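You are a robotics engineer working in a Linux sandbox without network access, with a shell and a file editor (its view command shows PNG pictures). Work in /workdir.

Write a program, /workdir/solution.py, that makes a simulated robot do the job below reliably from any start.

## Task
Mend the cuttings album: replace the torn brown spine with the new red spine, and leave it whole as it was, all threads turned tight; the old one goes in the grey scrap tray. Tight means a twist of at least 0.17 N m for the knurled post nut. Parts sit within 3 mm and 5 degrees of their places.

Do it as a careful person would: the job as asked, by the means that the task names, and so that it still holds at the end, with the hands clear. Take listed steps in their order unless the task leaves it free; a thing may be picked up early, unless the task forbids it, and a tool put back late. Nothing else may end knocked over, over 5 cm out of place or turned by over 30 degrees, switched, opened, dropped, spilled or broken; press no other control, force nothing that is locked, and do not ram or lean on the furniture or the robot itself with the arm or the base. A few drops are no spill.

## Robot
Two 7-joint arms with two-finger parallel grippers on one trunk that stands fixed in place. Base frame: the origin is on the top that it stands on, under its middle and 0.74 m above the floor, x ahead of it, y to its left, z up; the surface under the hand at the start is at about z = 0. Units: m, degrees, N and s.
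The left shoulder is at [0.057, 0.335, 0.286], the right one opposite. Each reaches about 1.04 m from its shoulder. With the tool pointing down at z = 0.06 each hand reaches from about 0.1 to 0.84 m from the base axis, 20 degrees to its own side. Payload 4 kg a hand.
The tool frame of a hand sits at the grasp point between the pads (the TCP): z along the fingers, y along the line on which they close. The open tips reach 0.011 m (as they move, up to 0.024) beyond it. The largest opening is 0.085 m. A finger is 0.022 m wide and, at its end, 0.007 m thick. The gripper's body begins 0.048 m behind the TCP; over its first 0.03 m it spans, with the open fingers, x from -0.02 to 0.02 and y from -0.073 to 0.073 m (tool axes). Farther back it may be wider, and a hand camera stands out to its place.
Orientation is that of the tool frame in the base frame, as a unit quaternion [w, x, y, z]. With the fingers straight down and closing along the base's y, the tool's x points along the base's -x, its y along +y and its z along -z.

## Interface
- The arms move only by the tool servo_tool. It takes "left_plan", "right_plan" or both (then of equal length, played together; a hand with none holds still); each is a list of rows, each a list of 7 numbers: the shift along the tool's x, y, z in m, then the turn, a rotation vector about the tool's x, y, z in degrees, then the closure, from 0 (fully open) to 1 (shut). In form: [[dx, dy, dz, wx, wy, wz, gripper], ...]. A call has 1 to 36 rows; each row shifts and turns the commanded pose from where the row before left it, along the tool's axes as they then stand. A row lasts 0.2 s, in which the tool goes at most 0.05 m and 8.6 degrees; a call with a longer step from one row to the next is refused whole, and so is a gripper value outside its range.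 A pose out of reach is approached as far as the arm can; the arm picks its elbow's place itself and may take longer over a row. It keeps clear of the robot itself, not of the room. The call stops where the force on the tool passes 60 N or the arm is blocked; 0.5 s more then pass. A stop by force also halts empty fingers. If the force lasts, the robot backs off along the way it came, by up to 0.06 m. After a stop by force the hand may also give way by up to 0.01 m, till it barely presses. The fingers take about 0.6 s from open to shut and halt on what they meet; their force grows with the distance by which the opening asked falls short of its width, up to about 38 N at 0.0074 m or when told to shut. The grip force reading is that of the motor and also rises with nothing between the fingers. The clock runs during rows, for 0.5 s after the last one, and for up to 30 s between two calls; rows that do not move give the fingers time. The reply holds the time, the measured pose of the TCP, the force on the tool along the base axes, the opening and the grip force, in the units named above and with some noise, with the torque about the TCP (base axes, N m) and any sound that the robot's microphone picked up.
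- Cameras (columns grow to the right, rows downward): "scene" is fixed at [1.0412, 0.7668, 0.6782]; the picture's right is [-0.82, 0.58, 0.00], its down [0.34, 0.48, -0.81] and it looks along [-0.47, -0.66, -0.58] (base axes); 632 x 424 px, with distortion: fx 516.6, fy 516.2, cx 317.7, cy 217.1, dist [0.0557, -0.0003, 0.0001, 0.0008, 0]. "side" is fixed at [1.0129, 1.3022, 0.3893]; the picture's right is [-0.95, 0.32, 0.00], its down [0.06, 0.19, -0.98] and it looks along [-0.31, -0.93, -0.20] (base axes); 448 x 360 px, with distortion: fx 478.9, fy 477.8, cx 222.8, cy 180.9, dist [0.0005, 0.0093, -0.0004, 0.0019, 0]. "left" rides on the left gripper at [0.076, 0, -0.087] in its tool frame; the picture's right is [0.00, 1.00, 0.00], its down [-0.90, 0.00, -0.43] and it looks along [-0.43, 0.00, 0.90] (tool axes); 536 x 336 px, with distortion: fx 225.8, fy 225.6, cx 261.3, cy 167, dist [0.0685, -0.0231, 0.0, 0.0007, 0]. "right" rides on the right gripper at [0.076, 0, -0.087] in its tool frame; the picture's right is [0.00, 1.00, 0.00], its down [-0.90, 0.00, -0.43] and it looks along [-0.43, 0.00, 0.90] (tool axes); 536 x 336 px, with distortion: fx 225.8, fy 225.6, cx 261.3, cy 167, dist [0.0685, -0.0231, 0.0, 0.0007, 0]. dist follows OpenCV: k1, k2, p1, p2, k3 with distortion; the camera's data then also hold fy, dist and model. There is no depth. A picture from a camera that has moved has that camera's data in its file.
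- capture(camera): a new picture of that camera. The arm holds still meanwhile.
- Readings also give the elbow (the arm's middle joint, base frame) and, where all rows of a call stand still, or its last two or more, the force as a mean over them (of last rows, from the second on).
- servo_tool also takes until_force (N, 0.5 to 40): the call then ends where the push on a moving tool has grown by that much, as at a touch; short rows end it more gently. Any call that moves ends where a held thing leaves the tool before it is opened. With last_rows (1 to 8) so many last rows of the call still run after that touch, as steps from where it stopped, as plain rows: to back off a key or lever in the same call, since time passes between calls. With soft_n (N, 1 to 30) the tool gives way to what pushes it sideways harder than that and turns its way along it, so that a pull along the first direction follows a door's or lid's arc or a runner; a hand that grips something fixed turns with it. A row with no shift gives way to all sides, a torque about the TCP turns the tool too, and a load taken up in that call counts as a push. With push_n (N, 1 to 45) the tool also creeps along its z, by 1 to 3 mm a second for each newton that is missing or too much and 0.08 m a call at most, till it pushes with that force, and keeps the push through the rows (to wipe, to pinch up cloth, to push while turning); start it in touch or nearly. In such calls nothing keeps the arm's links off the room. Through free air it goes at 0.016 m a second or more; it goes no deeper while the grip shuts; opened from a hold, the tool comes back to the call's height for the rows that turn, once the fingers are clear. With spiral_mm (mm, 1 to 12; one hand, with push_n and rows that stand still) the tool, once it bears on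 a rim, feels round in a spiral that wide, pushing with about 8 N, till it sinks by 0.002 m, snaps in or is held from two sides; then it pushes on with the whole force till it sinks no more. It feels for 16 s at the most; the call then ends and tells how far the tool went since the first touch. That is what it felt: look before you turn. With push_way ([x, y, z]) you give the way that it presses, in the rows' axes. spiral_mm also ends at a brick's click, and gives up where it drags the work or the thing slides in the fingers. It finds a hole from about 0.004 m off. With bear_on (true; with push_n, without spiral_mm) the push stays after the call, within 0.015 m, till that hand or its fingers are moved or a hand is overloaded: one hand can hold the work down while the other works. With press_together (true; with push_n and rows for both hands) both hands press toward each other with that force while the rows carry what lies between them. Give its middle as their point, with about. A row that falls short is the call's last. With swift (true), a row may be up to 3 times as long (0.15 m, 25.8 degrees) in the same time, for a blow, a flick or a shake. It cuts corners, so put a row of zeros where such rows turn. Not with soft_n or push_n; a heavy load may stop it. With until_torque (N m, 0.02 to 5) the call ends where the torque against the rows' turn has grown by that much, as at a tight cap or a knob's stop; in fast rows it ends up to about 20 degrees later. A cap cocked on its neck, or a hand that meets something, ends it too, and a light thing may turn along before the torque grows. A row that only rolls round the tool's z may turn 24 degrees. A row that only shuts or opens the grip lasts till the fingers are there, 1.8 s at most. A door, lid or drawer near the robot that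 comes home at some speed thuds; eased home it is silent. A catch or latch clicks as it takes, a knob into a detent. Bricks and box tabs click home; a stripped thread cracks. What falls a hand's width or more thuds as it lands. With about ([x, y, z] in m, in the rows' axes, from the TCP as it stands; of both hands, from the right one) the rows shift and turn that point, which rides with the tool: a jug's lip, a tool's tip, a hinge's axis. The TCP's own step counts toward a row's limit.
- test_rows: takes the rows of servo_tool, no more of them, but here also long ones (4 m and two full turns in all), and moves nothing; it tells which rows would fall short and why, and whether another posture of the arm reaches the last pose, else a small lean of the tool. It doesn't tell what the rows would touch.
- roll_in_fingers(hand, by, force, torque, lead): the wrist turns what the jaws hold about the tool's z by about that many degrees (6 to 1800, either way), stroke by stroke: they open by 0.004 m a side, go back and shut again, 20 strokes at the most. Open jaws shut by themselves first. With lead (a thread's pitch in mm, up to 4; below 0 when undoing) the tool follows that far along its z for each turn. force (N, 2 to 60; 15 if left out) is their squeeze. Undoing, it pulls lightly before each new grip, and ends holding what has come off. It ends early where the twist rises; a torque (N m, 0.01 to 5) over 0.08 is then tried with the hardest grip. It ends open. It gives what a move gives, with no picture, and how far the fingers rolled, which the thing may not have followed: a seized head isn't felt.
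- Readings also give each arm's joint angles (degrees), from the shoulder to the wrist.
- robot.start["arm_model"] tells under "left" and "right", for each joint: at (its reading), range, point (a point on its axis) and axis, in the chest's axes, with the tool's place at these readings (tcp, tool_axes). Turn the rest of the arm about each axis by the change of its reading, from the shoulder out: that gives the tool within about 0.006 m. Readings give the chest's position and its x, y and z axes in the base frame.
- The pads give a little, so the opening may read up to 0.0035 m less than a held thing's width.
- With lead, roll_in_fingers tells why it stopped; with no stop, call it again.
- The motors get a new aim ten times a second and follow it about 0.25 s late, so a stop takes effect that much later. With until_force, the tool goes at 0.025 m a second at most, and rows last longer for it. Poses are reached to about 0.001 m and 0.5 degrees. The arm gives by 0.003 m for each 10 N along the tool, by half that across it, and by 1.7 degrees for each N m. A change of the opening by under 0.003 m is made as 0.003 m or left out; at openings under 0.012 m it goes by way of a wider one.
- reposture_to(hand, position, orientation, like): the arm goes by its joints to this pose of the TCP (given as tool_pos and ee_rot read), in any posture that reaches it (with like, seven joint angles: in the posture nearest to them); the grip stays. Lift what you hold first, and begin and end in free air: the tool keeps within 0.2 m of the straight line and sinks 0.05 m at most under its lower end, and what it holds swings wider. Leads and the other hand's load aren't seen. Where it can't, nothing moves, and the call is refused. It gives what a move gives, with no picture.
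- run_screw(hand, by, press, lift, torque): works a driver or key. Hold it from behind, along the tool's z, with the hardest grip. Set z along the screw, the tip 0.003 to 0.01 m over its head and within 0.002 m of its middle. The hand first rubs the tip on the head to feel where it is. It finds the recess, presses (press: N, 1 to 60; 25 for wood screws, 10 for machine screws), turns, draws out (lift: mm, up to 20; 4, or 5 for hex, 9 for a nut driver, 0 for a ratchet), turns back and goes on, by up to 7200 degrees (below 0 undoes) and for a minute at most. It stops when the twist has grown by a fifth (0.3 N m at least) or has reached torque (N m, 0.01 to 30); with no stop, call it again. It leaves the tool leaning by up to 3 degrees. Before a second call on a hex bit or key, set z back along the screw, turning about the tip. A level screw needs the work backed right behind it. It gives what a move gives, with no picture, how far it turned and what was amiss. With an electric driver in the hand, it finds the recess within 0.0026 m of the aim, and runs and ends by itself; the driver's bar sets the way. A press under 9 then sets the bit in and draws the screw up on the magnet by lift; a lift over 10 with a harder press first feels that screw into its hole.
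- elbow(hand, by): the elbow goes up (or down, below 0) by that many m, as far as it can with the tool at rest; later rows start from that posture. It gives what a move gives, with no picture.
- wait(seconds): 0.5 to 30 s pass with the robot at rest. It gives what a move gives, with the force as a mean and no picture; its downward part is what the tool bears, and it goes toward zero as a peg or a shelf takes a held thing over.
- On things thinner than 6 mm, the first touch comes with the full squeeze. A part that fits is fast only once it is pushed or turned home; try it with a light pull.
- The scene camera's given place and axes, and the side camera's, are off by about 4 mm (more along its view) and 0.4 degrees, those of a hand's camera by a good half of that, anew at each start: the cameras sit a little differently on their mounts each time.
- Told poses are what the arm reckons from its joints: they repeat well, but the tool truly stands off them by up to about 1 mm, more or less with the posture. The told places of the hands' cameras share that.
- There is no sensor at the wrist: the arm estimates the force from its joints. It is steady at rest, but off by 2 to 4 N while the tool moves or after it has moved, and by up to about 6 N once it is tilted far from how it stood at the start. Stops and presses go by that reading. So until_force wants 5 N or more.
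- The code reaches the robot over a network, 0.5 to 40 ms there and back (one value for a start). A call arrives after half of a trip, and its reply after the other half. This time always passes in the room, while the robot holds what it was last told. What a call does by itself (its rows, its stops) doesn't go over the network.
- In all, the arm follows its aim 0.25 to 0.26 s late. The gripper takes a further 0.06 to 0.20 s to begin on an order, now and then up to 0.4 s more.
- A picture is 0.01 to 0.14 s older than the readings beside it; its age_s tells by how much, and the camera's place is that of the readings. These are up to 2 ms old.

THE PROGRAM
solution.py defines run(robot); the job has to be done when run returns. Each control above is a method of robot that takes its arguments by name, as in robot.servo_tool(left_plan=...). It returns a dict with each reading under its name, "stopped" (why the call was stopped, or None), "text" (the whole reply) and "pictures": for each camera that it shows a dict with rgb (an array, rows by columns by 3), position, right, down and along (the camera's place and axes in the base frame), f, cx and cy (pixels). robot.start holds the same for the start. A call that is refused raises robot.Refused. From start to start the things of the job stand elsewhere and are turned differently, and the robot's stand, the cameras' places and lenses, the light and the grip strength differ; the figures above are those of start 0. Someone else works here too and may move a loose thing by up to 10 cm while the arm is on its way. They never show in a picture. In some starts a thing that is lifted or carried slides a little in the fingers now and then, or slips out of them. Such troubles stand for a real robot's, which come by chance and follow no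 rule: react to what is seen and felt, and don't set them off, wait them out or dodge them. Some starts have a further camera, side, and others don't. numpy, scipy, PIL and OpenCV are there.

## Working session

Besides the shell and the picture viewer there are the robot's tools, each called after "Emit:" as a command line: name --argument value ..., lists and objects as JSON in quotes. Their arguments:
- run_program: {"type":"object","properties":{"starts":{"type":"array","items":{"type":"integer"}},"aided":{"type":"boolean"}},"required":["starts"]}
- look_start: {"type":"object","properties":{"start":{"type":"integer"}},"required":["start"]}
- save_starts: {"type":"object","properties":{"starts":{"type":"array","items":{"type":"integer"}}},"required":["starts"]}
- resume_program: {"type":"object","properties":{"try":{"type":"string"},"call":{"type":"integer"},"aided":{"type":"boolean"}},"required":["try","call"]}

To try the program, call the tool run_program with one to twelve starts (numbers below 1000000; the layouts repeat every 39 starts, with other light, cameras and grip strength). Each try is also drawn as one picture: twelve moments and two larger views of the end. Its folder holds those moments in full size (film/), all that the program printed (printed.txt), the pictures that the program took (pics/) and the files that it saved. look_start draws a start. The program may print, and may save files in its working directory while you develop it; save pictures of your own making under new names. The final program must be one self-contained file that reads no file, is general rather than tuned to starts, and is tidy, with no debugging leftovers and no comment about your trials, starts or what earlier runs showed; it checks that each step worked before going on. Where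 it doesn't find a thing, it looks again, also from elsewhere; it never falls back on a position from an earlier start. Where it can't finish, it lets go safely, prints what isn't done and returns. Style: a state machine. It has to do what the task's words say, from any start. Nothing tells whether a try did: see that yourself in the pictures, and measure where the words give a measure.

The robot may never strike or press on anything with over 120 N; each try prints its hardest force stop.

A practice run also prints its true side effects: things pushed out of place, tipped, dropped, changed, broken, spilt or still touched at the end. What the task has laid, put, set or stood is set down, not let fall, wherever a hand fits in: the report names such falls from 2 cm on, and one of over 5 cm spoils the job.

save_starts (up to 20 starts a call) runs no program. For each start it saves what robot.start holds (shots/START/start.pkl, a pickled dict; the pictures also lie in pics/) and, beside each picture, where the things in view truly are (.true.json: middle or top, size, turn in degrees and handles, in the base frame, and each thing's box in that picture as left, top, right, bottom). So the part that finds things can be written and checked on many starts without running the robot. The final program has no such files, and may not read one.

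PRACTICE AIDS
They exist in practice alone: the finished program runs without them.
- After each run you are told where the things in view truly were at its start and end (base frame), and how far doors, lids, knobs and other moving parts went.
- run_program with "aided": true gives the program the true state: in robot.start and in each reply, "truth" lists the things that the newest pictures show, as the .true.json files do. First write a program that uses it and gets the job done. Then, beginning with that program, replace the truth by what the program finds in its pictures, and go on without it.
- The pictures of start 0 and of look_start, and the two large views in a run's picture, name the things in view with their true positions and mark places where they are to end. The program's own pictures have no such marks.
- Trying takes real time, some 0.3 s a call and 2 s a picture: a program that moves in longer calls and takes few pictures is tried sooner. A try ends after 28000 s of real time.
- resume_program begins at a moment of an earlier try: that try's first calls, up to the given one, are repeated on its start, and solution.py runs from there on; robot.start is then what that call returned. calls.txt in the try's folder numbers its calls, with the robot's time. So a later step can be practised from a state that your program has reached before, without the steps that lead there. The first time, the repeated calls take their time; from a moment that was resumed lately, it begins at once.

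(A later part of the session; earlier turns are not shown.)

Emit:
run_program --starts '[243,244,245,246,247,248,249,250,251,252,253,254]'

```text
start 243: the program ran to its end; ended at 1853 s after 924 calls; force stops 0; side effects: none; picture: runs/043_start243/film.png
truly, at the start (base frame, m): green album block middle [0.496, 0.115, 0.03], turned 55.0 degrees; new red spine middle [0.571, 0.484, 0.004], turned -60.0 degrees; packing strip middle [0.55, 0.077, 0.043], turned 55.0 degrees; brass clamp bar middle [0.55, 0.077, 0.05], turned 55.0 degrees; knurled post nut middle [0.507, 0.015, 0.059], turned 55.0 degrees; knurled post nut middle [0.593, 0.138, 0.059], turned 55.0 degrees; torn brown spine middle [0.552, 0.076, 0.023], turned 55.0 degrees; grey scrap tray top [0.508, -0.233, 0.004], turned 91.0 degrees; album leaflet middle [0.198, -0.006, 0.133], turned 97.0 degrees; grey scrap tray middle [0.508, -0.233, 0.015], turned 91.0 degrees; spine rest middle [0.525, 0.398, 0.018], turned 120.0 degrees; small yellow t-shirt middle [0.302, -0.403, 0.043], its own corners (two of the hem, then the upper outer ends) [[0.365, -0.415, 0.007], [0.286, -0.427, 0.007], [0.279, -0.335, 0.026], [0.357, -0.46, 0.006]], the middle of its top edge [0.211, -0.349, 0.006], 15% lying open; small linen hamper middle [0.305, -0.402, 0.045], turned 90.0 degrees
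truly, at the end (base frame, m): green album block middle [0.494, 0.114, 0.03], turned 56.0 degrees; new red spine middle [0.549, 0.076, 0.023], turned 56.0 degrees; packing strip middle [0.549, 0.077, 0.043], turned 56.0 degrees; brass clamp bar middle [0.548, 0.077, 0.05], turned 56.0 degrees; knurled post nut middle [0.506, 0.015, 0.059], turned -94.0 degrees; knurled post nut middle [0.591, 0.139, 0.059], turned -64.0 degrees; torn brown spine middle [0.498, -0.23, 0.008], turned 95.0 degrees; grey scrap tray top [0.508, -0.233, 0.004], turned 91.0 degrees; small yellow t-shirt middle [0.302, -0.403, 0.043], its own corners (two of the hem, then the upper outer ends) [[0.365, -0.415, 0.007], [0.286, -0.427, 0.007], [0.279, -0.335, 0.026], [0.357, -0.46, 0.006]], the middle of its top edge [0.211, -0.349, 0.006], 15% lying open; small linen hamper middle [0.305, -0.402, 0.045], turned 90.0 degrees; red patch plug middle [0.281, 0.583, 0.007], turned 90.0 degrees; red patch lead middle [0.394, 0.6, 0.003]; red patch plug middle [0.281, 0.617, 0.007], turned 90.0 degrees; white patch plug middle [0.281, 0.644, 0.007], turned 90.0 degrees; white patch lead middle [0.394, 0.66, 0.003]; spine rest middle [0.525, 0.401, 0.018], turned 122.0 degrees
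281 Trouble while taking the post nuts off: the post nut slipped out of the fingers.
670 Trouble while taking the clamp bar off: the clamp bar slipped out of the fingers.
722 Trouble while taking the clamp bar off: the clamp bar slipped out of the fingers.
772 Trouble while taking the packing strip off: the packing strip slipped out of the fingers.
859 Trouble while putting the brown spine in the tray: the brown spine slipped out of the fingers.
940 Trouble while fitting the red spine: the red spine slipped out of the fingers.
1184 Trouble while fitting the red spine: the red spine slipped out of the fingers.
1853 The album is mended.

start 244: the program ran to its end; ended at 1697 s after 893 calls; force stops 0; side effects: none; picture: runs/043_start244/film.png
truly, at the start (base frame, m): green album block middle [0.472, 0.13, 0.03], turned 77.0 degrees; new red spine middle [0.518, 0.448, 0.024], turned 99.0 degrees; packing strip middle [0.536, 0.115, 0.043], turned 77.0 degrees; brass clamp bar middle [0.536, 0.115, 0.05], turned 77.0 degrees; knurled post nut middle [0.52, 0.042, 0.059], turned 77.0 degrees; knurled post nut middle [0.553, 0.188, 0.059], turned 77.0 degrees; torn brown spine middle [0.538, 0.114, 0.023], turned 77.0 degrees; grey scrap tray top [0.524, -0.188, 0.004], turned 80.0 degrees; grey scrap tray middle [0.524, -0.188, 0.015], turned 80.0 degrees; spine rest middle [0.49, 0.432, 0.018], turned 89.0 degrees; album leaflet middle [0.223, 0.027, 0.133], turned 88.0 degrees; small yellow t-shirt middle [0.302, -0.403, 0.043], its own corners (two of the hem, then the upper outer ends) [[0.364, -0.415, 0.007], [0.285, -0.428, 0.007], [0.278, -0.335, 0.026], [0.357, -0.46, 0.006]], the middle of its top edge [0.211, -0.349,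 0.006], 15% lying open; small linen hamper middle [0.305, -0.402, 0.045], turned 90.0 degrees; red patch lead middle [0.394, 0.599, 0.003]; red patch plug middle [0.281, 0.583, 0.007], turned 90.0 degrees
truly, at the end (base frame, m): green album block middle [0.471, 0.128, 0.03], turned 77.0 degrees; new red spine middle [0.537, 0.112, 0.023], turned 77.0 degrees; packing strip middle [0.535, 0.114, 0.043], turned 77.0 degrees; brass clamp bar middle [0.535, 0.113, 0.05], turned 77.0 degrees; knurled post nut middle [0.518, 0.04, 0.059], turned -43.0 degrees; knurled post nut middle [0.552, 0.186, 0.059], turned -62.0 degrees; torn brown spine middle [0.514, -0.19, 0.008], turned 77.0 degrees; grey scrap tray top [0.524, -0.188, 0.004], turned 80.0 degrees; small yellow t-shirt middle [0.302, -0.403, 0.043], its own corners (two of the hem, then the upper outer ends) [[0.364, -0.415, 0.007], [0.285, -0.428, 0.007], [0.278, -0.335, 0.026], [0.357, -0.46, 0.006]], the middle of its top edge [0.211, -0.349, 0.006], 15% lying open; small linen hamper middle [0.305, -0.402, 0.045], turned 90.0 degrees; red patch plug middle [0.281, 0.583, 0.007], turned 90.0 degrees; red patch lead middle [0.394, 0.599, 0.003]; spine rest middle [0.49, 0.432, 0.018], turned 89.0 degrees; red patch plug middle [0.281, 0.617, 0.007], turned 90.0 degrees; white patch plug middle [0.281, 0.644, 0.007], turned 90.0 degrees; white patch lead middle [0.394, 0.66, 0.003]
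truly, parts that move: blue mailer right front ear turns from 90 (shut) to 0 (open) degrees: -0 at the start, -0 to -0 on the way, -0 at the end
283 Trouble while taking the post nuts off: the post nut slipped out of the fingers.
359 Trouble while taking the post nuts off: the post nut slipped out of the fingers.
634 Trouble while taking the post nuts off: the post nut slipped out of the fingers.
676 Trouble while taking the post nuts off: the post nut slipped out of the fingers.
785 Trouble while taking the packing strip off: the packing strip slipped out of the fingers.
855 Trouble while putting the brown spine in the tray: the brown spine slipped out of the fingers.
928 Trouble while fitting the red spine: the red spine slipped out of the fingers.
994 Trouble while fitting the red spine: the red spine slipped out of the fingers.
1697 The album is mended.

start 245: the program ran to its end; ended at 1634 s after 819 calls; force stops 0; side effects: none; picture: runs/043_start245/film.png
truly, at the start (base frame, m): green album block middle [0.62, 0.037, 0.03], turned 97.0 degrees; new red spine middle [0.57, 0.321, 0.004], turned -72.0 degrees; packing strip middle [0.686, 0.045, 0.043], turned 97.0 degrees; brass clamp bar middle [0.686, 0.045, 0.05], turned 97.0 degrees; knurled post nut middle [0.695, -0.029, 0.059], turned 97.0 degrees; knurled post nut middle [0.676, 0.12, 0.059], turned 97.0 degrees; torn brown spine middle [0.687, 0.045, 0.023], turned 97.0 degrees; grey scrap tray top [0.541, -0.278, 0.004], turned 73.0 degrees; grey scrap tray middle [0.541, -0.278, 0.015], turned 73.0 degrees; small yellow t-shirt middle [0.302, -0.503, 0.043], its own corners (two of the hem, then the upper outer ends) [[0.365, -0.515, 0.007], [0.286, -0.527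, 0.007], [0.279, -0.435, 0.026], [0.357, -0.56, 0.006]], the middle of its top edge [0.211, -0.449, 0.006], 15% lying open; small linen hamper middle [0.305, -0.502, 0.045], turned 90.0 degrees; spine rest middle [0.471, 0.311, 0.018], turned 89.0 degrees; album leaflet middle [0.204, -0.016, 0.133], turned 79.0 degrees
truly, at the end (base frame, m): green album block middle [0.62, 0.037, 0.03], turned 97.0 degrees; new red spine middle [0.688, 0.046, 0.023], turned 97.0 degrees; packing strip middle [0.686, 0.046, 0.043], turned 98.0 degrees; brass clamp bar middle [0.686, 0.046, 0.05], turned 97.0 degrees; knurled post nut middle [0.695, -0.029, 0.059], turned -25.0 degrees; knurled post nut middle [0.676, 0.12, 0.059], turned -37.0 degrees; torn brown spine middle [0.534, -0.282, 0.008], turned 72.0 degrees; grey scrap tray top [0.541, -0.278, 0.004], turned 73.0 degrees; red patch lead middle [0.394, 0.5, 0.003]; red patch plug middle [0.281, 0.483, 0.007], turned 90.0 degrees; red patch plug middle [0.281, 0.517, 0.007], turned 90.0 degrees; white patch plug middle [0.281, 0.544, 0.007], turned 90.0 degrees; white patch lead middle [0.394, 0.56, 0.003]; white patch plug middle [0.281, 0.578, 0.007], turned 90.0 degrees; small yellow t-shirt middle [0.302, -0.503, 0.043], its own corners (two of the hem, then the upper outer ends) [[0.365, -0.515, 0.007], [0.286, -0.527, 0.007], [0.279, -0.435, 0.026], [0.357, -0.56, 0.006]], the middle of its top edge [0.211, -0.449, 0.006], 15% lying open; small linen hamper middle [0.305, -0.502, 0.045], turned 90.0 degrees
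576 Trouble while taking the clamp bar off: the clamp bar slipped out of the fingers.
654 Trouble while taking the packing strip off: the packing strip slipped out of the fingers.
731 Trouble while putting the brown spine in the tray: the brown spine slipped out of the fingers.
830 Trouble while fitting the red spine: the red spine slipped out of the fingers.
905 Trouble while fitting the red spine: the red spine slipped out of the fingers.
1071 Trouble while putting the packing strip back: the packing strip slipped out of the fingers.
1118 Trouble while putting the clamp bar back: the clamp bar slipped out of the fingers.
1634 The album is mended.

start 246: the program ran to its end; ended at 1322 s after 589 calls; force stops 0; side effects: none; picture: runs/043_start246/film.png
truly, at the start (base frame, m): green album block middle [0.561, 0.122, 0.03], turned 64.0 degrees; new red spine middle [0.481, 0.432, 0.026], turned 106.0 degrees; packing strip middle [0.62, 0.093, 0.043], turned 64.0 degrees; brass clamp bar middle [0.62, 0.093, 0.05], turned 64.0 degrees; knurled post nut middle [0.587, 0.026, 0.059], turned 64.0 degrees; knurled post nut middle [0.653, 0.16, 0.059], turned 64.0 degrees; torn brown spine middle [0.622, 0.092, 0.023], turned 64.0 degrees; grey scrap tray top [0.526, -0.209, 0.004], turned 86.0 degrees; grey scrap tray middle [0.526, -0.209, 0.015], turned 86.0 degrees; spine rest middle [0.479, 0.431, 0.018], turned 106.0 degrees; small yellow t-shirt middle [0.302, -0.403, 0.043], its own corners (two of the hem, then the upper outer ends) [[0.365, -0.415, 0.007], [0.286, -0.427, 0.007], [0.279, -0.335, 0.026], [0.357, -0.46, 0.006]], the middle of its top edge [0.211, -0.349, 0.006], 15% lying open; album leaflet middle [0.248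, 0.09, 0.133], turned 81.0 degrees; small linen hamper middle [0.305, -0.402, 0.045], turned 90.0 degrees; red patch lead middle [0.394, 0.6, 0.003]; red patch plug middle [0.281, 0.583, 0.007], turned 90.0 degrees
truly, at the end (base frame, m): green album block middle [0.561, 0.122, 0.03], turned 63.0 degrees; new red spine middle [0.622, 0.091, 0.023], turned 63.0 degrees; packing strip middle [0.62, 0.093, 0.043], turned 64.0 degrees; brass clamp bar middle [0.62, 0.092, 0.05], turned 63.0 degrees; knurled post nut middle [0.586, 0.025, 0.059], turned -73.0 degrees; knurled post nut middle [0.653, 0.16, 0.059], turned -56.0 degrees; torn brown spine middle [0.533, -0.211, 0.008], turned 87.0 degrees; grey scrap tray top [0.526, -0.209, 0.004], turned 86.0 degrees; small yellow t-shirt middle [0.302, -0.403, 0.043], its own corners (two of the hem, then the upper outer ends) [[0.365, -0.415, 0.007], [0.286, -0.427, 0.007], [0.279, -0.335, 0.026], [0.357, -0.46, 0.006]], the middle of its top edge [0.211, -0.349, 0.006], 15% lying open; small linen hamper middle [0.305, -0.402, 0.045], turned 90.0 degrees; red patch plug middle [0.281, 0.583, 0.007], turned 90.0 degrees; red patch lead middle [0.394, 0.6, 0.003]; spine rest middle [0.479, 0.431, 0.018], turned 106.0 degrees; red patch plug middle [0.281, 0.617, 0.007], turned 90.0 degrees; white patch plug middle [0.281, 0.644, 0.007], turned 90.0 degrees; white patch lead middle [0.394, 0.66, 0.003]
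529 Trouble while taking the post nuts off: the post nut slipped out of the fingers.
784 Trouble while putting the packing strip back: the packing strip slipped out of the fingers.
1322 The album is mended.

start 247: the program ran to its end; ended at 1611 s after 776 calls; force stops 0; side effects: none; picture: runs/043_start247/film.png
truly, at the start (base frame, m): green album block middle [0.587, 0.021, 0.03], turned 126.0 degrees; new red spine middle [0.506, 0.388, 0.025], turned -156.0 degrees; packing strip middle [0.641, 0.059, 0.043], turned 126.0 degrees; brass clamp bar middle [0.641, 0.059, 0.05], turned 126.0 degrees; knurled post nut middle [0.684, -0.002, 0.059], turned 126.0 degrees; knurled post nut middle [0.597, 0.12, 0.059], turned 126.0 degrees; torn brown spine middle [0.642, 0.06, 0.023], turned 126.0 degrees; grey scrap tray top [0.535, -0.291, 0.004], turned 94.0 degrees; grey scrap tray middle [0.535, -0.291, 0.015], turned 94.0 degrees; spine rest middle [0.517, 0.31, 0.018], turned 84.0 degrees; album leaflet middle [0.216, -0.013, 0.133], turned 74.0 degrees; small yellow t-shirt middle [0.302, -0.503, 0.043], its own corners (two of the hem, then the upper outer ends) [[0.365, -0.515, 0.007], [0.286, -0.527, 0.007], [0.279, -0.435, 0.026], [0.357, -0.56, 0.006]], the middle of its top edge [0.211, -0.449, 0.006], 15% lying open; small linen hamper middle [0.305, -0.502, 0.045], turned 90.0 degrees
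truly, at the end (base frame, m): green album block middle [0.587, 0.022, 0.03], turned 125.0 degrees; new red spine middle [0.643, 0.06, 0.023], turned 125.0 degrees; packing strip middle [0.64, 0.06, 0.043], turned 125.0 degrees; brass clamp bar middle [0.641, 0.06, 0.05], turned 125.0 degrees; knurled post nut middle [0.684, -0.002, 0.059], turned -6.0 degrees; knurled post nut middle [0.598, 0.121, 0.059], turned 120.0 degrees; torn brown spine middle [0.533, -0.29, 0.008], turned -86.0 degrees; grey scrap tray top [0.535, -0.291, 0.004], turned 94.0 degrees; red patch lead middle [0.394, 0.5, 0.003]; red patch plug middle [0.281, 0.483, 0.007], turned 90.0 degrees; red patch plug middle [0.281, 0.517, 0.007], turned 90.0 degrees; white patch plug middle [0.281, 0.544, 0.007], turned 90.0 degrees; white patch lead middle [0.394, 0.56, 0.003]; white patch plug middle [0.281, 0.578, 0.007], turned 90.0 degrees; small yellow t-shirt middle [0.302, -0.503, 0.043], its own corners (two of the hem, then the upper outer ends) [[0.365, -0.515, 0.007], [0.286, -0.527, 0.007], [0.279, -0.435, 0.026], [0.357, -0.56, 0.006]], the middle of its top edge [0.211, -0.449, 0.006], 15% lying open; small linen hamper middle [0.305, -0.502, 0.045], turned 90.0 degrees
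284 Trouble while taking the post nuts off: the post nut slipped out of the fingers.
649 Trouble while taking the clamp bar off: the clamp bar slipped out of the fingers.
778 Trouble while putting the brown spine in the tray: the brown spine slipped out of the fingers.
889 Trouble while putting the brown spine in the tray: the left arm did not get through: it fell short.
1079 Trouble while putting the packing strip back: the packing strip slipped out of the fingers.
1138 Trouble while putting the clamp bar back: the clamp bar slipped out of the fingers.
1611 The album is mended.

start 248: the program ran to its end; ended at 1485 s after 678 calls; force stops 0; side effects: none; picture: runs/043_start248/film.png
truly, at the start (base frame, m): green album block middle [0.496, -0.093, 0.03], turned 73.0 degrees; new red spine middle [0.565, 0.263, 0.007], turned -97.0 degrees; packing strip middle [0.559, -0.112, 0.043], turned 73.0 degrees; brass clamp bar middle [0.559, -0.112, 0.05], turned 73.0 degrees; knurled post nut middle [0.537, -0.184, 0.059], turned 73.0 degrees; knurled post nut middle [0.581, -0.041, 0.059], turned 73.0 degrees; torn brown spine middle [0.561, -0.113, 0.023], turned 73.0 degrees; grey scrap tray top [0.498, -0.416, 0.004], turned 95.0 degrees; spine rest middle [0.509, 0.197, 0.018], turned 85.0 degrees; grey scrap tray middle [0.498, -0.416, 0.015], turned 95.0 degrees; album leaflet middle [0.19, 0.01, 0.133], turned 99.0 degrees; small yellow t-shirt middle [0.302, -0.603, 0.043], its own corners (two of the hem, then the upper outer ends) [[0.364, -0.615, 0.007], [0.285, -0.628, 0.007], [0.278, -0.535, 0.026], [0.357, -0.66, 0.006]], the middle of its top edge [0.211, -0.549, 0.006], 15% lying open
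truly, at the end (base frame, m): green album block middle [0.495, -0.095, 0.03], turned 73.0 degrees; new red spine middle [0.56, -0.115, 0.023], turned 73.0 degrees; packing strip middle [0.558, -0.115, 0.043], turned 73.0 degrees; brass clamp bar middle [0.558, -0.115, 0.05], turned 73.0 degrees; knurled post nut middle [0.536, -0.186, 0.059], turned -48.0 degrees; knurled post nut middle [0.58, -0.043, 0.059], turned -49.0 degrees; torn brown spine middle [0.504, -0.419, 0.008], turned 95.0 degrees; grey scrap tray top [0.496, -0.416, 0.004], turned 95.0 degrees; white patch lead middle [0.394, 0.46, 0.003]; white patch plug middle [0.281, 0.478, 0.007], turned 90.0 degrees; white patch plug middle [0.281, 0.444, 0.007], turned 90.0 degrees; red patch plug middle [0.281, 0.417, 0.007], turned 90.0 degrees; red patch lead middle [0.394, 0.399, 0.003]; red patch plug middle [0.281, 0.383, 0.007], turned 90.0 degrees; album leaflet middle [0.19, 0.01, 0.133], turned 99.0 degrees; grey scrap tray middle [0.496, -0.416, 0.015], turned 95.0 degrees
truly, parts that move: blue mailer right front ear turns from 90 (shut) to 0 (open) degrees: -0 at the start, -0 to -0 on the way, -0 at the end
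649 Trouble while putting the brown spine in the tray: the brown spine slipped out of the fingers.
731 Trouble while putting the brown spine in the tray: the brown spine slipped out of the fingers.
884 Trouble while fitting the red spine: the red spine slipped out of the fingers.
1485 The album is mended.

start 249: the program ran to its end; ended at 1833 s after 964 calls; force stops 0; side effects: none; picture: runs/043_start249/film.png
truly, at the start (base frame, m): green album block middle [0.441, 0.008, 0.03], turned 90.0 degrees; new red spine middle [0.568, 0.315, 0.023], turned 59.0 degrees; packing strip middle [0.507, 0.009, 0.043], turned 90.0 degrees; brass clamp bar middle [0.507, 0.009, 0.05], turned 90.0 degrees; knurled post nut middle [0.507, -0.066, 0.059], turned 90.0 degrees; knurled post nut middle [0.506, 0.084, 0.059], turned 90.0 degrees; torn brown spine middle [0.508, 0.009, 0.023], turned 90.0 degrees; grey scrap tray top [0.536, -0.328, 0.004], turned 90.0 degrees; grey scrap tray middle [0.536, -0.328, 0.015], turned 90.0 degrees; spine rest middle [0.524, 0.32, 0.018], turned 80.0 degrees; album leaflet middle [0.169, 0.047, 0.133], turned 94.0 degrees; small yellow t-shirt middle [0.302, -0.503, 0.043], its own corners (two of the hem, then the upper outer ends) [[0.365, -0.515, 0.007], [0.286, -0.527, 0.007], [0.279, -0.435, 0.026], [0.357, -0.56, 0.006]], the middle of its top edge [0.211, -0.449, 0.006], 15% lying open; small linen hamper middle [0.305, -0.502, 0.045], turned 90.0 degrees; red patch lead middle [0.394, 0.5, 0.003]; red patch plug middle [0.281, 0.483, 0.007], turned 90.0 degrees
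truly, at the end (base frame, m): green album block middle [0.441, 0.009, 0.03], turned 90.0 degrees; new red spine middle [0.509, 0.009, 0.023], turned 90.0 degrees; packing strip middle [0.507, 0.01, 0.043], turned 90.0 degrees; brass clamp bar middle [0.507, 0.009, 0.05], turned 90.0 degrees; knurled post nut middle [0.507, -0.065, 0.059], turned 173.0 degrees; knurled post nut middle [0.506, 0.085, 0.059], turned -44.0 degrees; torn brown spine middle [0.526, -0.329, 0.008], turned 92.0 degrees; grey scrap tray top [0.536, -0.328, 0.004], turned 90.0 degrees; red patch lead middle [0.394, 0.5, 0.003]; red patch plug middle [0.281, 0.483, 0.007], turned 90.0 degrees; red patch plug middle [0.281, 0.517, 0.007], turned 90.0 degrees; white patch plug middle [0.281, 0.544, 0.007], turned 90.0 degrees; white patch lead middle [0.394, 0.56, 0.003]; white patch plug middle [0.281, 0.578, 0.007], turned 90.0 degrees; small yellow t-shirt middle [0.302, -0.503, 0.043], its own corners (two of the hem, then the upper outer ends) [[0.365, -0.515, 0.007], [0.286, -0.527, 0.007], [0.279, -0.435, 0.026], [0.357, -0.56, 0.006]], the middle of its top edge [0.211, -0.449, 0.006], 15% lying open; small linen hamper middle [0.305, -0.502, 0.045], turned 90.0 degrees
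516 Trouble while taking the post nuts off: the post nut slipped out of the fingers.
672 Trouble while putting the brown spine in the tray: the brown spine slipped out of the fingers.
765 Trouble while putting the brown spine in the tray: the brown spine slipped out of the fingers.
830 Trouble while fitting the red spine: the red spine slipped out of the fingers.
882 Trouble while fitting the red spine: the red spine slipped out of the fingers.
1165 Trouble while fitting the red spine: the red spine slipped out of the fingers.
1280 Trouble while putting the packing strip back: the packing strip slipped out of the fingers.
1357 Trouble while turning the post nuts tight: the post nut slipped out of the fingers.
1833 The album is mended.

start 250: the program ran to its end; ended at 1538 s after 761 calls; force stops 0; side effects: none; picture: runs/043_start250/film.png
truly, at the start (base frame, m): green album block middle [0.552, 0.1, 0.03], turned 82.0 degrees; new red spine middle [0.576, 0.419, 0.004], turned 81.0 degrees; packing strip middle [0.617, 0.091, 0.043], turned 82.0 degrees; brass clamp bar middle [0.617, 0.091, 0.05], turned 82.0 degrees; knurled post nut middle [0.607, 0.016, 0.059], turned 82.0 degrees; knurled post nut middle [0.627, 0.165, 0.059], turned 82.0 degrees; torn brown spine middle [0.619, 0.09, 0.023], turned 82.0 degrees; grey scrap tray top [0.545, -0.234, 0.004], turned 83.0 degrees; album leaflet middle [0.227, 0.013, 0.133], turned 89.0 degrees; grey scrap tray middle [0.545, -0.234, 0.015], turned 83.0 degrees; spine rest middle [0.487, 0.426, 0.018], turned 90.0 degrees; small yellow t-shirt middle [0.302, -0.403, 0.043], its own corners (two of the hem, then the upper outer ends) [[0.364, -0.415, 0.007], [0.285, -0.428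, 0.007], [0.278, -0.335, 0.026], [0.357, -0.46, 0.006]], the middle of its top edge [0.211, -0.349, 0.006], 15% lying open; small linen hamper middle [0.305, -0.402, 0.045], turned 90.0 degrees
truly, at the end (base frame, m): green album block middle [0.552, 0.1, 0.03], turned 82.0 degrees; new red spine middle [0.619, 0.091, 0.023], turned 82.0 degrees; packing strip middle [0.617, 0.091, 0.043], turned 82.0 degrees; brass clamp bar middle [0.617, 0.091, 0.05], turned 82.0 degrees; knurled post nut middle [0.607, 0.017, 0.059], turned 39.0 degrees; knurled post nut middle [0.627, 0.166, 0.059], turned -28.0 degrees; torn brown spine middle [0.535, -0.212, 0.021], turned 87.0 degrees; grey scrap tray top [0.544, -0.234, 0.004], turned 83.0 degrees; small yellow t-shirt middle [0.302, -0.403, 0.043], its own corners (two of the hem, then the upper outer ends) [[0.364, -0.415, 0.007], [0.285, -0.428, 0.007], [0.278, -0.335, 0.026], [0.357, -0.46, 0.006]], the middle of its top edge [0.211, -0.349, 0.006], 15% lying open; small linen hamper middle [0.305, -0.402, 0.045], turned 90.0 degrees; red patch plug middle [0.281, 0.583, 0.007], turned 90.0 degrees; red patch lead middle [0.394, 0.599, 0.003]; spine rest middle [0.487, 0.426, 0.018], turned 90.0 degrees; red patch plug middle [0.281, 0.617, 0.007], turned 90.0 degrees; white patch plug middle [0.281, 0.644, 0.007], turned 90.0 degrees; white patch lead middle [0.394, 0.66, 0.003]
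282 Trouble while taking the post nuts off: the post nut slipped out of the fingers.
557 Trouble while taking the post nuts off: the post nut slipped out of the fingers.
603 Trouble while taking the post nuts off: the post nut slipped out of the fingers.
770 Trouble while putting the brown spine in the tray: the brown spine slipped out of the fingers.
905 Trouble while fitting the red spine: the red spine slipped out of the fingers.
989 Trouble while putting the packing strip back: the packing strip slipped out of the fingers.
1033 Trouble while putting the clamp bar back: the clamp bar slipped out of the fingers.
1538 The album is mended.

start 251: the program ran to its end; ended at 1481 s after 712 calls; force stops 0; side effects: none; picture: runs/043_start251/film.png
truly, at the start (base frame, m): green album block middle [0.534, 0.013, 0.03], turned 63.0 degrees; new red spine middle [0.606, 0.401, 0.004], turned -72.0 degrees; packing strip middle [0.593, -0.016, 0.043], turned 63.0 degrees; brass clamp bar middle [0.593, -0.016, 0.05], turned 63.0 degrees; knurled post nut middle [0.559, -0.083, 0.059], turned 63.0 degrees; knurled post nut middle [0.626, 0.051, 0.059], turned 63.0 degrees; torn brown spine middle [0.594, -0.017, 0.023], turned 63.0 degrees; grey scrap tray top [0.534, -0.309, 0.004], turned 105.0 degrees; grey scrap tray middle [0.534, -0.309, 0.015], turned 105.0 degrees; small yellow t-shirt middle [0.302, -0.503, 0.043], its own corners (two of the hem, then the upper outer ends) [[0.365, -0.515, 0.007], [0.286, -0.527, 0.007], [0.279, -0.435, 0.026], [0.357, -0.56, 0.006]], the middle of its top edge [0.211, -0.449, 0.006], 15% lying open; small linen hamper middle [0.305, -0.502, 0.045], turned 90.0 degrees; album leaflet middle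 [0.22, -0.039, 0.133], turned 108.0 degrees; spine rest middle [0.485, 0.313, 0.018], turned 93.0 degrees
truly, at the end (base frame, m): green album block middle [0.533, 0.011, 0.03], turned 63.0 degrees; new red spine middle [0.594, -0.019, 0.023], turned 63.0 degrees; packing strip middle [0.592, -0.02, 0.043], turned 63.0 degrees; brass clamp bar middle [0.592, -0.019, 0.05], turned 62.0 degrees; knurled post nut middle [0.557, -0.086, 0.059], turned -58.0 degrees; knurled post nut middle [0.626, 0.047, 0.059], turned -71.0 degrees; torn brown spine middle [0.532, -0.315, 0.008], turned 103.0 degrees; grey scrap tray top [0.534, -0.309, 0.004], turned 105.0 degrees; red patch lead middle [0.394, 0.5, 0.003]; red patch plug middle [0.281, 0.483, 0.007], turned 90.0 degrees; red patch plug middle [0.281, 0.517, 0.007], turned 90.0 degrees; white patch plug middle [0.281, 0.544, 0.007], turned 90.0 degrees; white patch lead middle [0.394, 0.56, 0.003]; white patch plug middle [0.281, 0.578, 0.007], turned 90.0 degrees; album leaflet middle [0.22, -0.039, 0.133], turned 108.0 degrees; small yellow t-shirt middle [0.302, -0.503, 0.043], its own corners (two of the hem, then the upper outer ends) [[0.365, -0.515, 0.007], [0.286, -0.527, 0.007], [0.279, -0.435, 0.026], [0.357, -0.56, 0.006]], the middle of its top edge [0.211, -0.449, 0.006], 15% lying open
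truly, parts that move: blue mailer right front ear turns from 90 (shut) to 0 (open) degrees: -0 at the start, -0 to -0 on the way, -0 at the end
672 Trouble while putting the brown spine in the tray: the brown spine slipped out of the fingers.
748 Trouble while fitting the red spine: the red spine slipped out of the fingers.
831 Trouble while fitting the red spine: the red spine slipped out of the fingers.
909 Trouble while putting the packing strip back: the packing strip slipped out of the fingers.
964 Trouble while putting the clamp bar back: the clamp bar slipped out of the fingers.
1010 Trouble while turning the post nuts tight: the post nut slipped out of the fingers.
1481 The album is mended.

start 252: the program ran to its end; ended at 1627 s after 861 calls; force stops 0; side effects: none; picture: runs/043_start252/film.png
truly, at the start (base frame, m): green album block middle [0.603, -0.101, 0.03], turned 99.0 degrees; new red spine middle [0.577, 0.204, 0.004], turned 101.0 degrees; packing strip middle [0.668, -0.091, 0.043], turned 99.0 degrees; brass clamp bar middle [0.668, -0.091, 0.05], turned 99.0 degrees; knurled post nut middle [0.68, -0.165, 0.059], turned 99.0 degrees; knurled post nut middle [0.657, -0.017, 0.059], turned 99.0 degrees; torn brown spine middle [0.67, -0.091, 0.023], turned 99.0 degrees; grey scrap tray top [0.52, -0.394, 0.004], turned 90.0 degrees; spine rest middle [0.464, 0.208, 0.018], turned 97.0 degrees; grey scrap tray middle [0.52, -0.394, 0.015], turned 90.0 degrees; album leaflet middle [0.202, 0.016, 0.133], turned 86.0 degrees; small yellow t-shirt middle [0.302, -0.603, 0.043], its own corners (two of the hem, then the upper outer ends) [[0.365, -0.615, 0.007], [0.286, -0.627, 0.007], [0.279, -0.535, 0.026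], [0.357, -0.66, 0.006]], the middle of its top edge [0.211, -0.549, 0.006], 15% lying open; small linen hamper middle [0.305, -0.602, 0.045], turned 90.0 degrees; red patch lead middle [0.394, 0.4, 0.003]; red patch plug middle [0.281, 0.383, 0.007], turned 90.0 degrees
truly, at the end (base frame, m): green album block middle [0.604, -0.103, 0.03], turned 98.0 degrees; new red spine middle [0.671, -0.094, 0.023], turned 98.0 degrees; packing strip middle [0.669, -0.093, 0.043], turned 98.0 degrees; brass clamp bar middle [0.669, -0.093, 0.05], turned 98.0 degrees; knurled post nut middle [0.68, -0.168, 0.059], turned -21.0 degrees; knurled post nut middle [0.659, -0.019, 0.059], turned 26.0 degrees; torn brown spine middle [0.51, -0.392, 0.008], turned 90.0 degrees; grey scrap tray top [0.524, -0.394, 0.004], turned 89.0 degrees; white patch lead middle [0.394, 0.46, 0.003]; white patch plug middle [0.281, 0.478, 0.007], turned 90.0 degrees; white patch plug middle [0.281, 0.444, 0.007], turned 90.0 degrees; red patch plug middle [0.281, 0.417, 0.007], turned 90.0 degrees; red patch lead middle [0.394, 0.4, 0.003]; red patch plug middle [0.281, 0.383, 0.007], turned 90.0 degrees; album leaflet middle [0.202, 0.016, 0.133], turned 86.0 degrees; grey scrap tray middle [0.524, -0.394, 0.015], turned 89.0 degrees
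286 Trouble while taking the post nuts off: the post nut slipped out of the fingers.
622 Trouble while taking the clamp bar off: the clamp bar slipped out of the fingers.
775 Trouble while putting the brown spine in the tray: the brown spine slipped out of the fingers.
934 Trouble while putting the brown spine in the tray: the brown spine slipped out of the fingers.
1627 The album is mended.

start 253: the program ran to its end; ended at 1388 s after 657 calls; force stops 0; side effects: none; picture: runs/043_start253/film.png
truly, at the start (base frame, m): green album block middle [0.427, 0.178, 0.03], turned 79.0 degrees; new red spine middle [0.42, 0.493, 0.026], turned 91.0 degrees; packing strip middle [0.491, 0.166, 0.043], turned 79.0 degrees; brass clamp bar middle [0.491, 0.166, 0.05], turned 79.0 degrees; knurled post nut middle [0.478, 0.092, 0.059], turned 79.0 degrees; knurled post nut middle [0.505, 0.239, 0.059], turned 79.0 degrees; torn brown spine middle [0.493, 0.165, 0.023], turned 79.0 degrees; grey scrap tray top [0.507, -0.151, 0.004], turned 85.0 degrees; grey scrap tray middle [0.507, -0.151, 0.015], turned 85.0 degrees; spine rest middle [0.418, 0.493, 0.018], turned 91.0 degrees; album leaflet middle [0.187, 0.032, 0.133], turned 85.0 degrees; small yellow t-shirt middle [0.252, -0.353, 0.043], its own corners (two of the hem, then the upper outer ends) [[0.315, -0.365, 0.007], [0.236, -0.378, 0.007], [0.228, -0.285, 0.026], [0.307, -0.41, 0.006]], the middle of its top edge [0.161, -0.299, 0.006], 15% lying open; small linen hamper middle [0.255, -0.352, 0.045], turned 90.0 degrees; red patch lead middle [0.344, 0.65, 0.003]; white patch lead middle [0.344, 0.71, 0.003]; red patch plug middle [0.231, 0.633, 0.007], turned 90.0 degrees
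truly, at the end (base frame, m): green album block middle [0.428, 0.177, 0.03], turned 80.0 degrees; new red spine middle [0.494, 0.165, 0.023], turned 79.0 degrees; packing strip middle [0.492, 0.166, 0.043], turned 80.0 degrees; brass clamp bar middle [0.493, 0.165, 0.05], turned 80.0 degrees; knurled post nut middle [0.479, 0.091, 0.059], turned -37.0 degrees; knurled post nut middle [0.506, 0.239, 0.059], turned -43.0 degrees; torn brown spine middle [0.515, -0.152, 0.008], turned 85.0 degrees; grey scrap tray top [0.507, -0.151, 0.004], turned 85.0 degrees; small yellow t-shirt middle [0.252, -0.353, 0.043], its own corners (two of the hem, then the upper outer ends) [[0.315, -0.365, 0.007], [0.236, -0.378, 0.007], [0.228, -0.285, 0.026], [0.307, -0.41, 0.006]], the middle of its top edge [0.161, -0.299, 0.006], 15% lying open; small linen hamper middle [0.255, -0.352, 0.045], turned 90.0 degrees; spine rest middle [0.417, 0.493, 0.018], turned 90.0 degrees; red patch lead middle [0.344, 0.65, 0.003]; red patch plug middle [0.231, 0.633, 0.007], turned 90.0 degrees; red patch plug middle [0.231, 0.667, 0.007], turned 90.0 degrees; white patch lead middle [0.344, 0.71, 0.003]; white patch plug middle [0.231, 0.694, 0.007], turned 90.0 degrees
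truly, parts that move: blue mailer right front ear turns from 90 (shut) to 0 (open) degrees: -0 at the start, -0 to -0 on the way, -0 at the end; blue mailer front wall turns from 90 (shut) to 0 (open) degrees: 0 at the start, 0 to 0 on the way, 0 at the end; blue mailer left front ear turns from 90 (shut) to 0 (open) degrees: -0 at the start, -0 to -0 on the way, -0 at the end
510 Trouble while taking the post nuts off: the post nut slipped out of the fingers.
553 Trouble while taking the post nuts off: the post nut slipped out of the fingers.
660 Trouble while taking the packing strip off: the packing strip slipped out of the fingers.
781 Trouble while fitting the red spine: the red spine slipped out of the fingers.
925 Trouble while turning the post nuts tight: the post nut slipped out of the fingers.
1388 The album is mended.

start 254: the program ran to its end; ended at 1435 s after 680 calls; force stops 0; side effects: none; picture: runs/043_start254/film.png
truly, at the start (base frame, m): green album block middle [0.55, 0.007, 0.03], turned 111.0 degrees; new red spine middle [0.504, 0.305, 0.026], turned 72.0 degrees; packing strip middle [0.611, 0.031, 0.043], turned 111.0 degrees; brass clamp bar middle [0.611, 0.031, 0.05], turned 111.0 degrees; knurled post nut middle [0.639, -0.039, 0.059], turned 111.0 degrees; knurled post nut middle [0.584, 0.101, 0.059], turned 111.0 degrees; torn brown spine middle [0.613, 0.031, 0.023], turned 111.0 degrees; grey scrap tray top [0.557, -0.33, 0.004], turned 93.0 degrees; grey scrap tray middle [0.557, -0.33, 0.015], turned 93.0 degrees; spine rest middle [0.502, 0.306, 0.018], turned 72.0 degrees; album leaflet middle [0.184, 0.001, 0.133], turned 82.0 degrees; small yellow t-shirt middle [0.302, -0.503, 0.043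], its own corners (two of the hem, then the upper outer ends) [[0.365, -0.515, 0.007], [0.286, -0.527, 0.007], [0.279, -0.435, 0.026], [0.357, -0.56, 0.006]], the middle of its top edge [0.211, -0.449, 0.006], 15% lying open; small linen hamper middle [0.305, -0.502, 0.045], turned 90.0 degrees
truly, at the end (base frame, m): green album block middle [0.549, 0.007, 0.03], turned 112.0 degrees; new red spine middle [0.613, 0.032, 0.023], turned 112.0 degrees; packing strip middle [0.611, 0.031, 0.043], turned 112.0 degrees; brass clamp bar middle [0.611, 0.032, 0.05], turned 111.0 degrees; knurled post nut middle [0.639, -0.038, 0.059], turned 36.0 degrees; knurled post nut middle [0.583, 0.101, 0.059], turned -6.0 degrees; torn brown spine middle [0.566, -0.329, 0.008], turned 94.0 degrees; grey scrap tray top [0.557, -0.33, 0.004], turned 93.0 degrees; red patch lead middle [0.394, 0.5, 0.003]; red patch plug middle [0.281, 0.517, 0.007], turned 90.0 degrees; red patch plug middle [0.281, 0.483, 0.007], turned 90.0 degrees; white patch plug middle [0.281, 0.544, 0.007], turned 90.0 degrees; white patch lead middle [0.394, 0.56, 0.003]; white patch plug middle [0.281, 0.578, 0.007], turned 90.0 degrees; small yellow t-shirt middle [0.302, -0.503, 0.043], its own corners (two of the hem, then the upper outer ends) [[0.365, -0.515, 0.007], [0.286, -0.527, 0.007], [0.279, -0.435, 0.026], [0.357, -0.56, 0.006]], the middle of its top edge [0.211, -0.449, 0.006], 15% lying open; small linen hamper middle [0.305, -0.502, 0.045], turned 90.0 degrees
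514 Trouble while taking the post nuts off: the post nut slipped out of the fingers.
628 Trouble while taking the packing strip off: the packing strip slipped out of the fingers.
762 Trouble while fitting the red spine: the red spine slipped out of the fingers.
932 Trouble while putting the packing strip back: the packing strip slipped out of the fingers.
1434 The album is mended.
```

```bash
cd /workdir; grep -a -B14 -m1 "did not get" runs/043_start247/log.txt | grep -av "fit[0-9]"| sed 's/  */ /g' | cut -c1-120 | tail -7;  awk '$2>884 && $2<890' runs/043_start247/moves.txt | sed 's/"left joints allow[^"]*",*//' | cut -c1-270; echo; awk '$1>775 && $1<936' runs/043_start252/log.txt | grep -av "fit[0-9]\|servo" | sed 's/  */ /g' | cut -c1-100; echo;  awk '$1>882 && $1<1166' runs/043_start249/log.txt | grep -av "fit[0-9]\|servo" | sed 's/  */ /g' | cut -c1-100
```

```text
 870.1 #378 around brown spine -0.2 -0.9 3.7 y0.0 p-0.1 r0.1
 876.6 #382 held brown spine True -57.0 -5.9 -2.7 y-179.1 p-11.9 r-21.3 w47.4
 887.5 #390 held brown spine True -57.5 -5.7 -2.7 y-179.1 p-11.6 r-21.0 w47.4
 889.1 #391 PRINT Trouble while putting the brown spine in the tray: the left arm did not get through: it fell short.
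387 884.1 servo l n7 | 512.0 -57.0 117.9 y174.3 p-11.2 r-23.7 | e -0.6 0.7 -0.4 y0.4 p0.2 r-0.1 | J [ 46  72   2  21  10 110 -36] el [0.34 0.04 0.41] F [-0.5, 1.2, 0.2] w47.4 []
388 885.8 servo l n6 | 553.0 -110.2 118.0 y132.6 p-11.1 r-22.9 | e 0.0 -0.7 -0.1 y-0.2 p0.2 r0.2 | J [52 72  3 21 20 98  0] el [0.31 0.02 0.42] F [-1.2, 1.0, 0.3] w47.4 []
389 887.5 servo l n6 | 557.8 -132.6 117.8 y97.3 p-11.2 r-21.5 | e -0.2 0.6 -0.4 y-0.1 p0.2 r-0.1 | J [53 60 -1 48 26 72 23] el [0.28 0.04 0.5 ] F [0.2, 0.1, 0.7] w47.4 []
391 889.1 servo l n3 | 525.7 -201.9 118.5 y97.7 p-11.1 r-21.2 | e -17.4 -10.2 6.9 y0.2 p0.1 r0.0 | J [59 68 -1 29 25 84 23] el [ 0.27 -0.    0.44] F [-1.0, 2.7, 1.0] w47.4 ['left hand out of reach, approached as far as the arm can: row 3 (row 3: the arm would meet the o

 790.7 #376 identify album True loose 669.0 -91.1 0.0 y98.8 p0.0 r0.0 cpu9
 802.3 #387 identify brown spine True loose 499.9 -349.2 34.6 y96.1 p-6.9 r-34.1 cpu14
 802.3 #387 SCRAP_OLD
 817.7 #397 identify scrap tray True loose 520.2 -395.1 0.0 y90.1 p0.0 r0.0 cpu14
 817.7 #397 plan brown spine right (0, 0, -0.06)
 831.8 #410 plan brown spine right (0, 0, 0)
 848.7 #424 plan brown spine right (0, 0, 0)
 861.6 #437 identify brown spine True loose 500.0 -348.6 34.2 y96.9 p-5.1 r-32.0 cpu15
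 861.6 #437 plan brown spine right (0, 0, -0.06)
 876.0 #450 plan brown spine right (0, 0, 0)
 893.7 #465 plan brown spine right (0, 0, 0)
 906.4 #478 identify brown spine True loose 498.5 -350.1 32.4 y96.5 p-6.0 r-33.7 cpu17
 906.4 #478 plan brown spine right (0, 12, 0.06)
 918.2 #488 around brown spine -0.3 1.6 -2.0 y-0.3 p0.2 r0.2
 926.1 #492 held brown spine True -60.9 3.3 -21.8 y1.5 p-13.5 r-16.0 w46.4
 928.2 #495 held brown spine True -62.5 2.7 -19.9 y1.5 p-13.5 r-14.0 w46.4
 932.0 #499 DROP brown spine carry in album frame -275.1 194.7 65.4 y-9.2 p-0.1 r0.4
 934.5 #502 PRINT Trouble while putting the brown spine in the tray: the brown spine slipped out of 
 934.5 #502 RECOVER
 934.5 #502 release brown spine lost

 897.8 #453 identify album True loose 505.8 10.3 0.0 y90.8 p0.0 r0.0 cpu31
 909.1 #463 identify red spine True loose 541.7 218.2 26.5 y35.7 p3.0 r-60.6 cpu49
 909.1 #463 FIT_SPINE
 909.1 #463 plan red spine left (180, 6, 0)
 951.1 #480 plan red spine left (180, 6, -0.04)
 968.2 #495 identify red spine True loose 552.8 205.4 26.9 y34.5 p3.1 r-61.8 cpu74
 968.2 #495 plan red spine left (180, 6, 0.04)
1008.4 #508 plan red spine left (180, 6, -0.04)
1022.6 #521 identify red spine True loose 567.3 190.4 27.0 y26.0 p3.2 r-62.6 cpu93
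1022.6 #521 plan red spine left (180, 45, 0)
1058.9 #534 around red spine -0.7 0.3 0.3 y0.3 p-0.1 r-0.0
1066.8 #538 held red spine True 14.4 -17.1 -39.2 y-179.1 p44.9 r-89.5 w34.0
1066.8 #538 TURN_OVER 568.5 191.6 27.6 y26.3 p3.5 r-62.7
1077.3 #545 held red spine True 14.3 -16.4 -39.4 y-178.9 p44.8 r-90.6 w34.0
1082.7 #550 lowered True 1.1 0.2 -0.1 y0.1 p-0.0 r0.3
1082.7 #550 release red spine loose
1085.3 #552 FIT_SPINE
1117.5 #575 turned left
1132.1 #588 held red spine True -1.2 -1.8 -20.3 y-179.3 p45.6 r0.8 w43.5
1135.9 #591 lowered True 0.1 0.1 0.5 y-0.0 p-0.0 r0.3
1135.9 #591 release red spine park
1140.1 #594 FIT_SPINE
1140.1 #594 plan red spine left (0, 0, 0)
1160.5 #610 around red spine 0.2 -0.3 -0.9 y0.1 p-0.0 r-0.1
1164.6 #613 PRINT Trouble while fitting the red spine: the red spine slipped out of the fingers.
1164.6 #613 RECOVER
1164.6 #613 release red spine lost
```

```bash
cd /workdir && ls && wc -l src/*.py && awk 'length>120' src/*.py | wc -l
```

```text
__pycache__
bak
dev
pics
runs
shots
solution.py
src
start0
tmp
   85 src/a_geom.py
  251 src/b_arm.py
  105 src/c_view.py
  141 src/d_shape.py
  162 src/e_fit.py
  303 src/f_things.py
  377 src/g_hands.py
  184 src/h_job.py
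 1608 total
0
```

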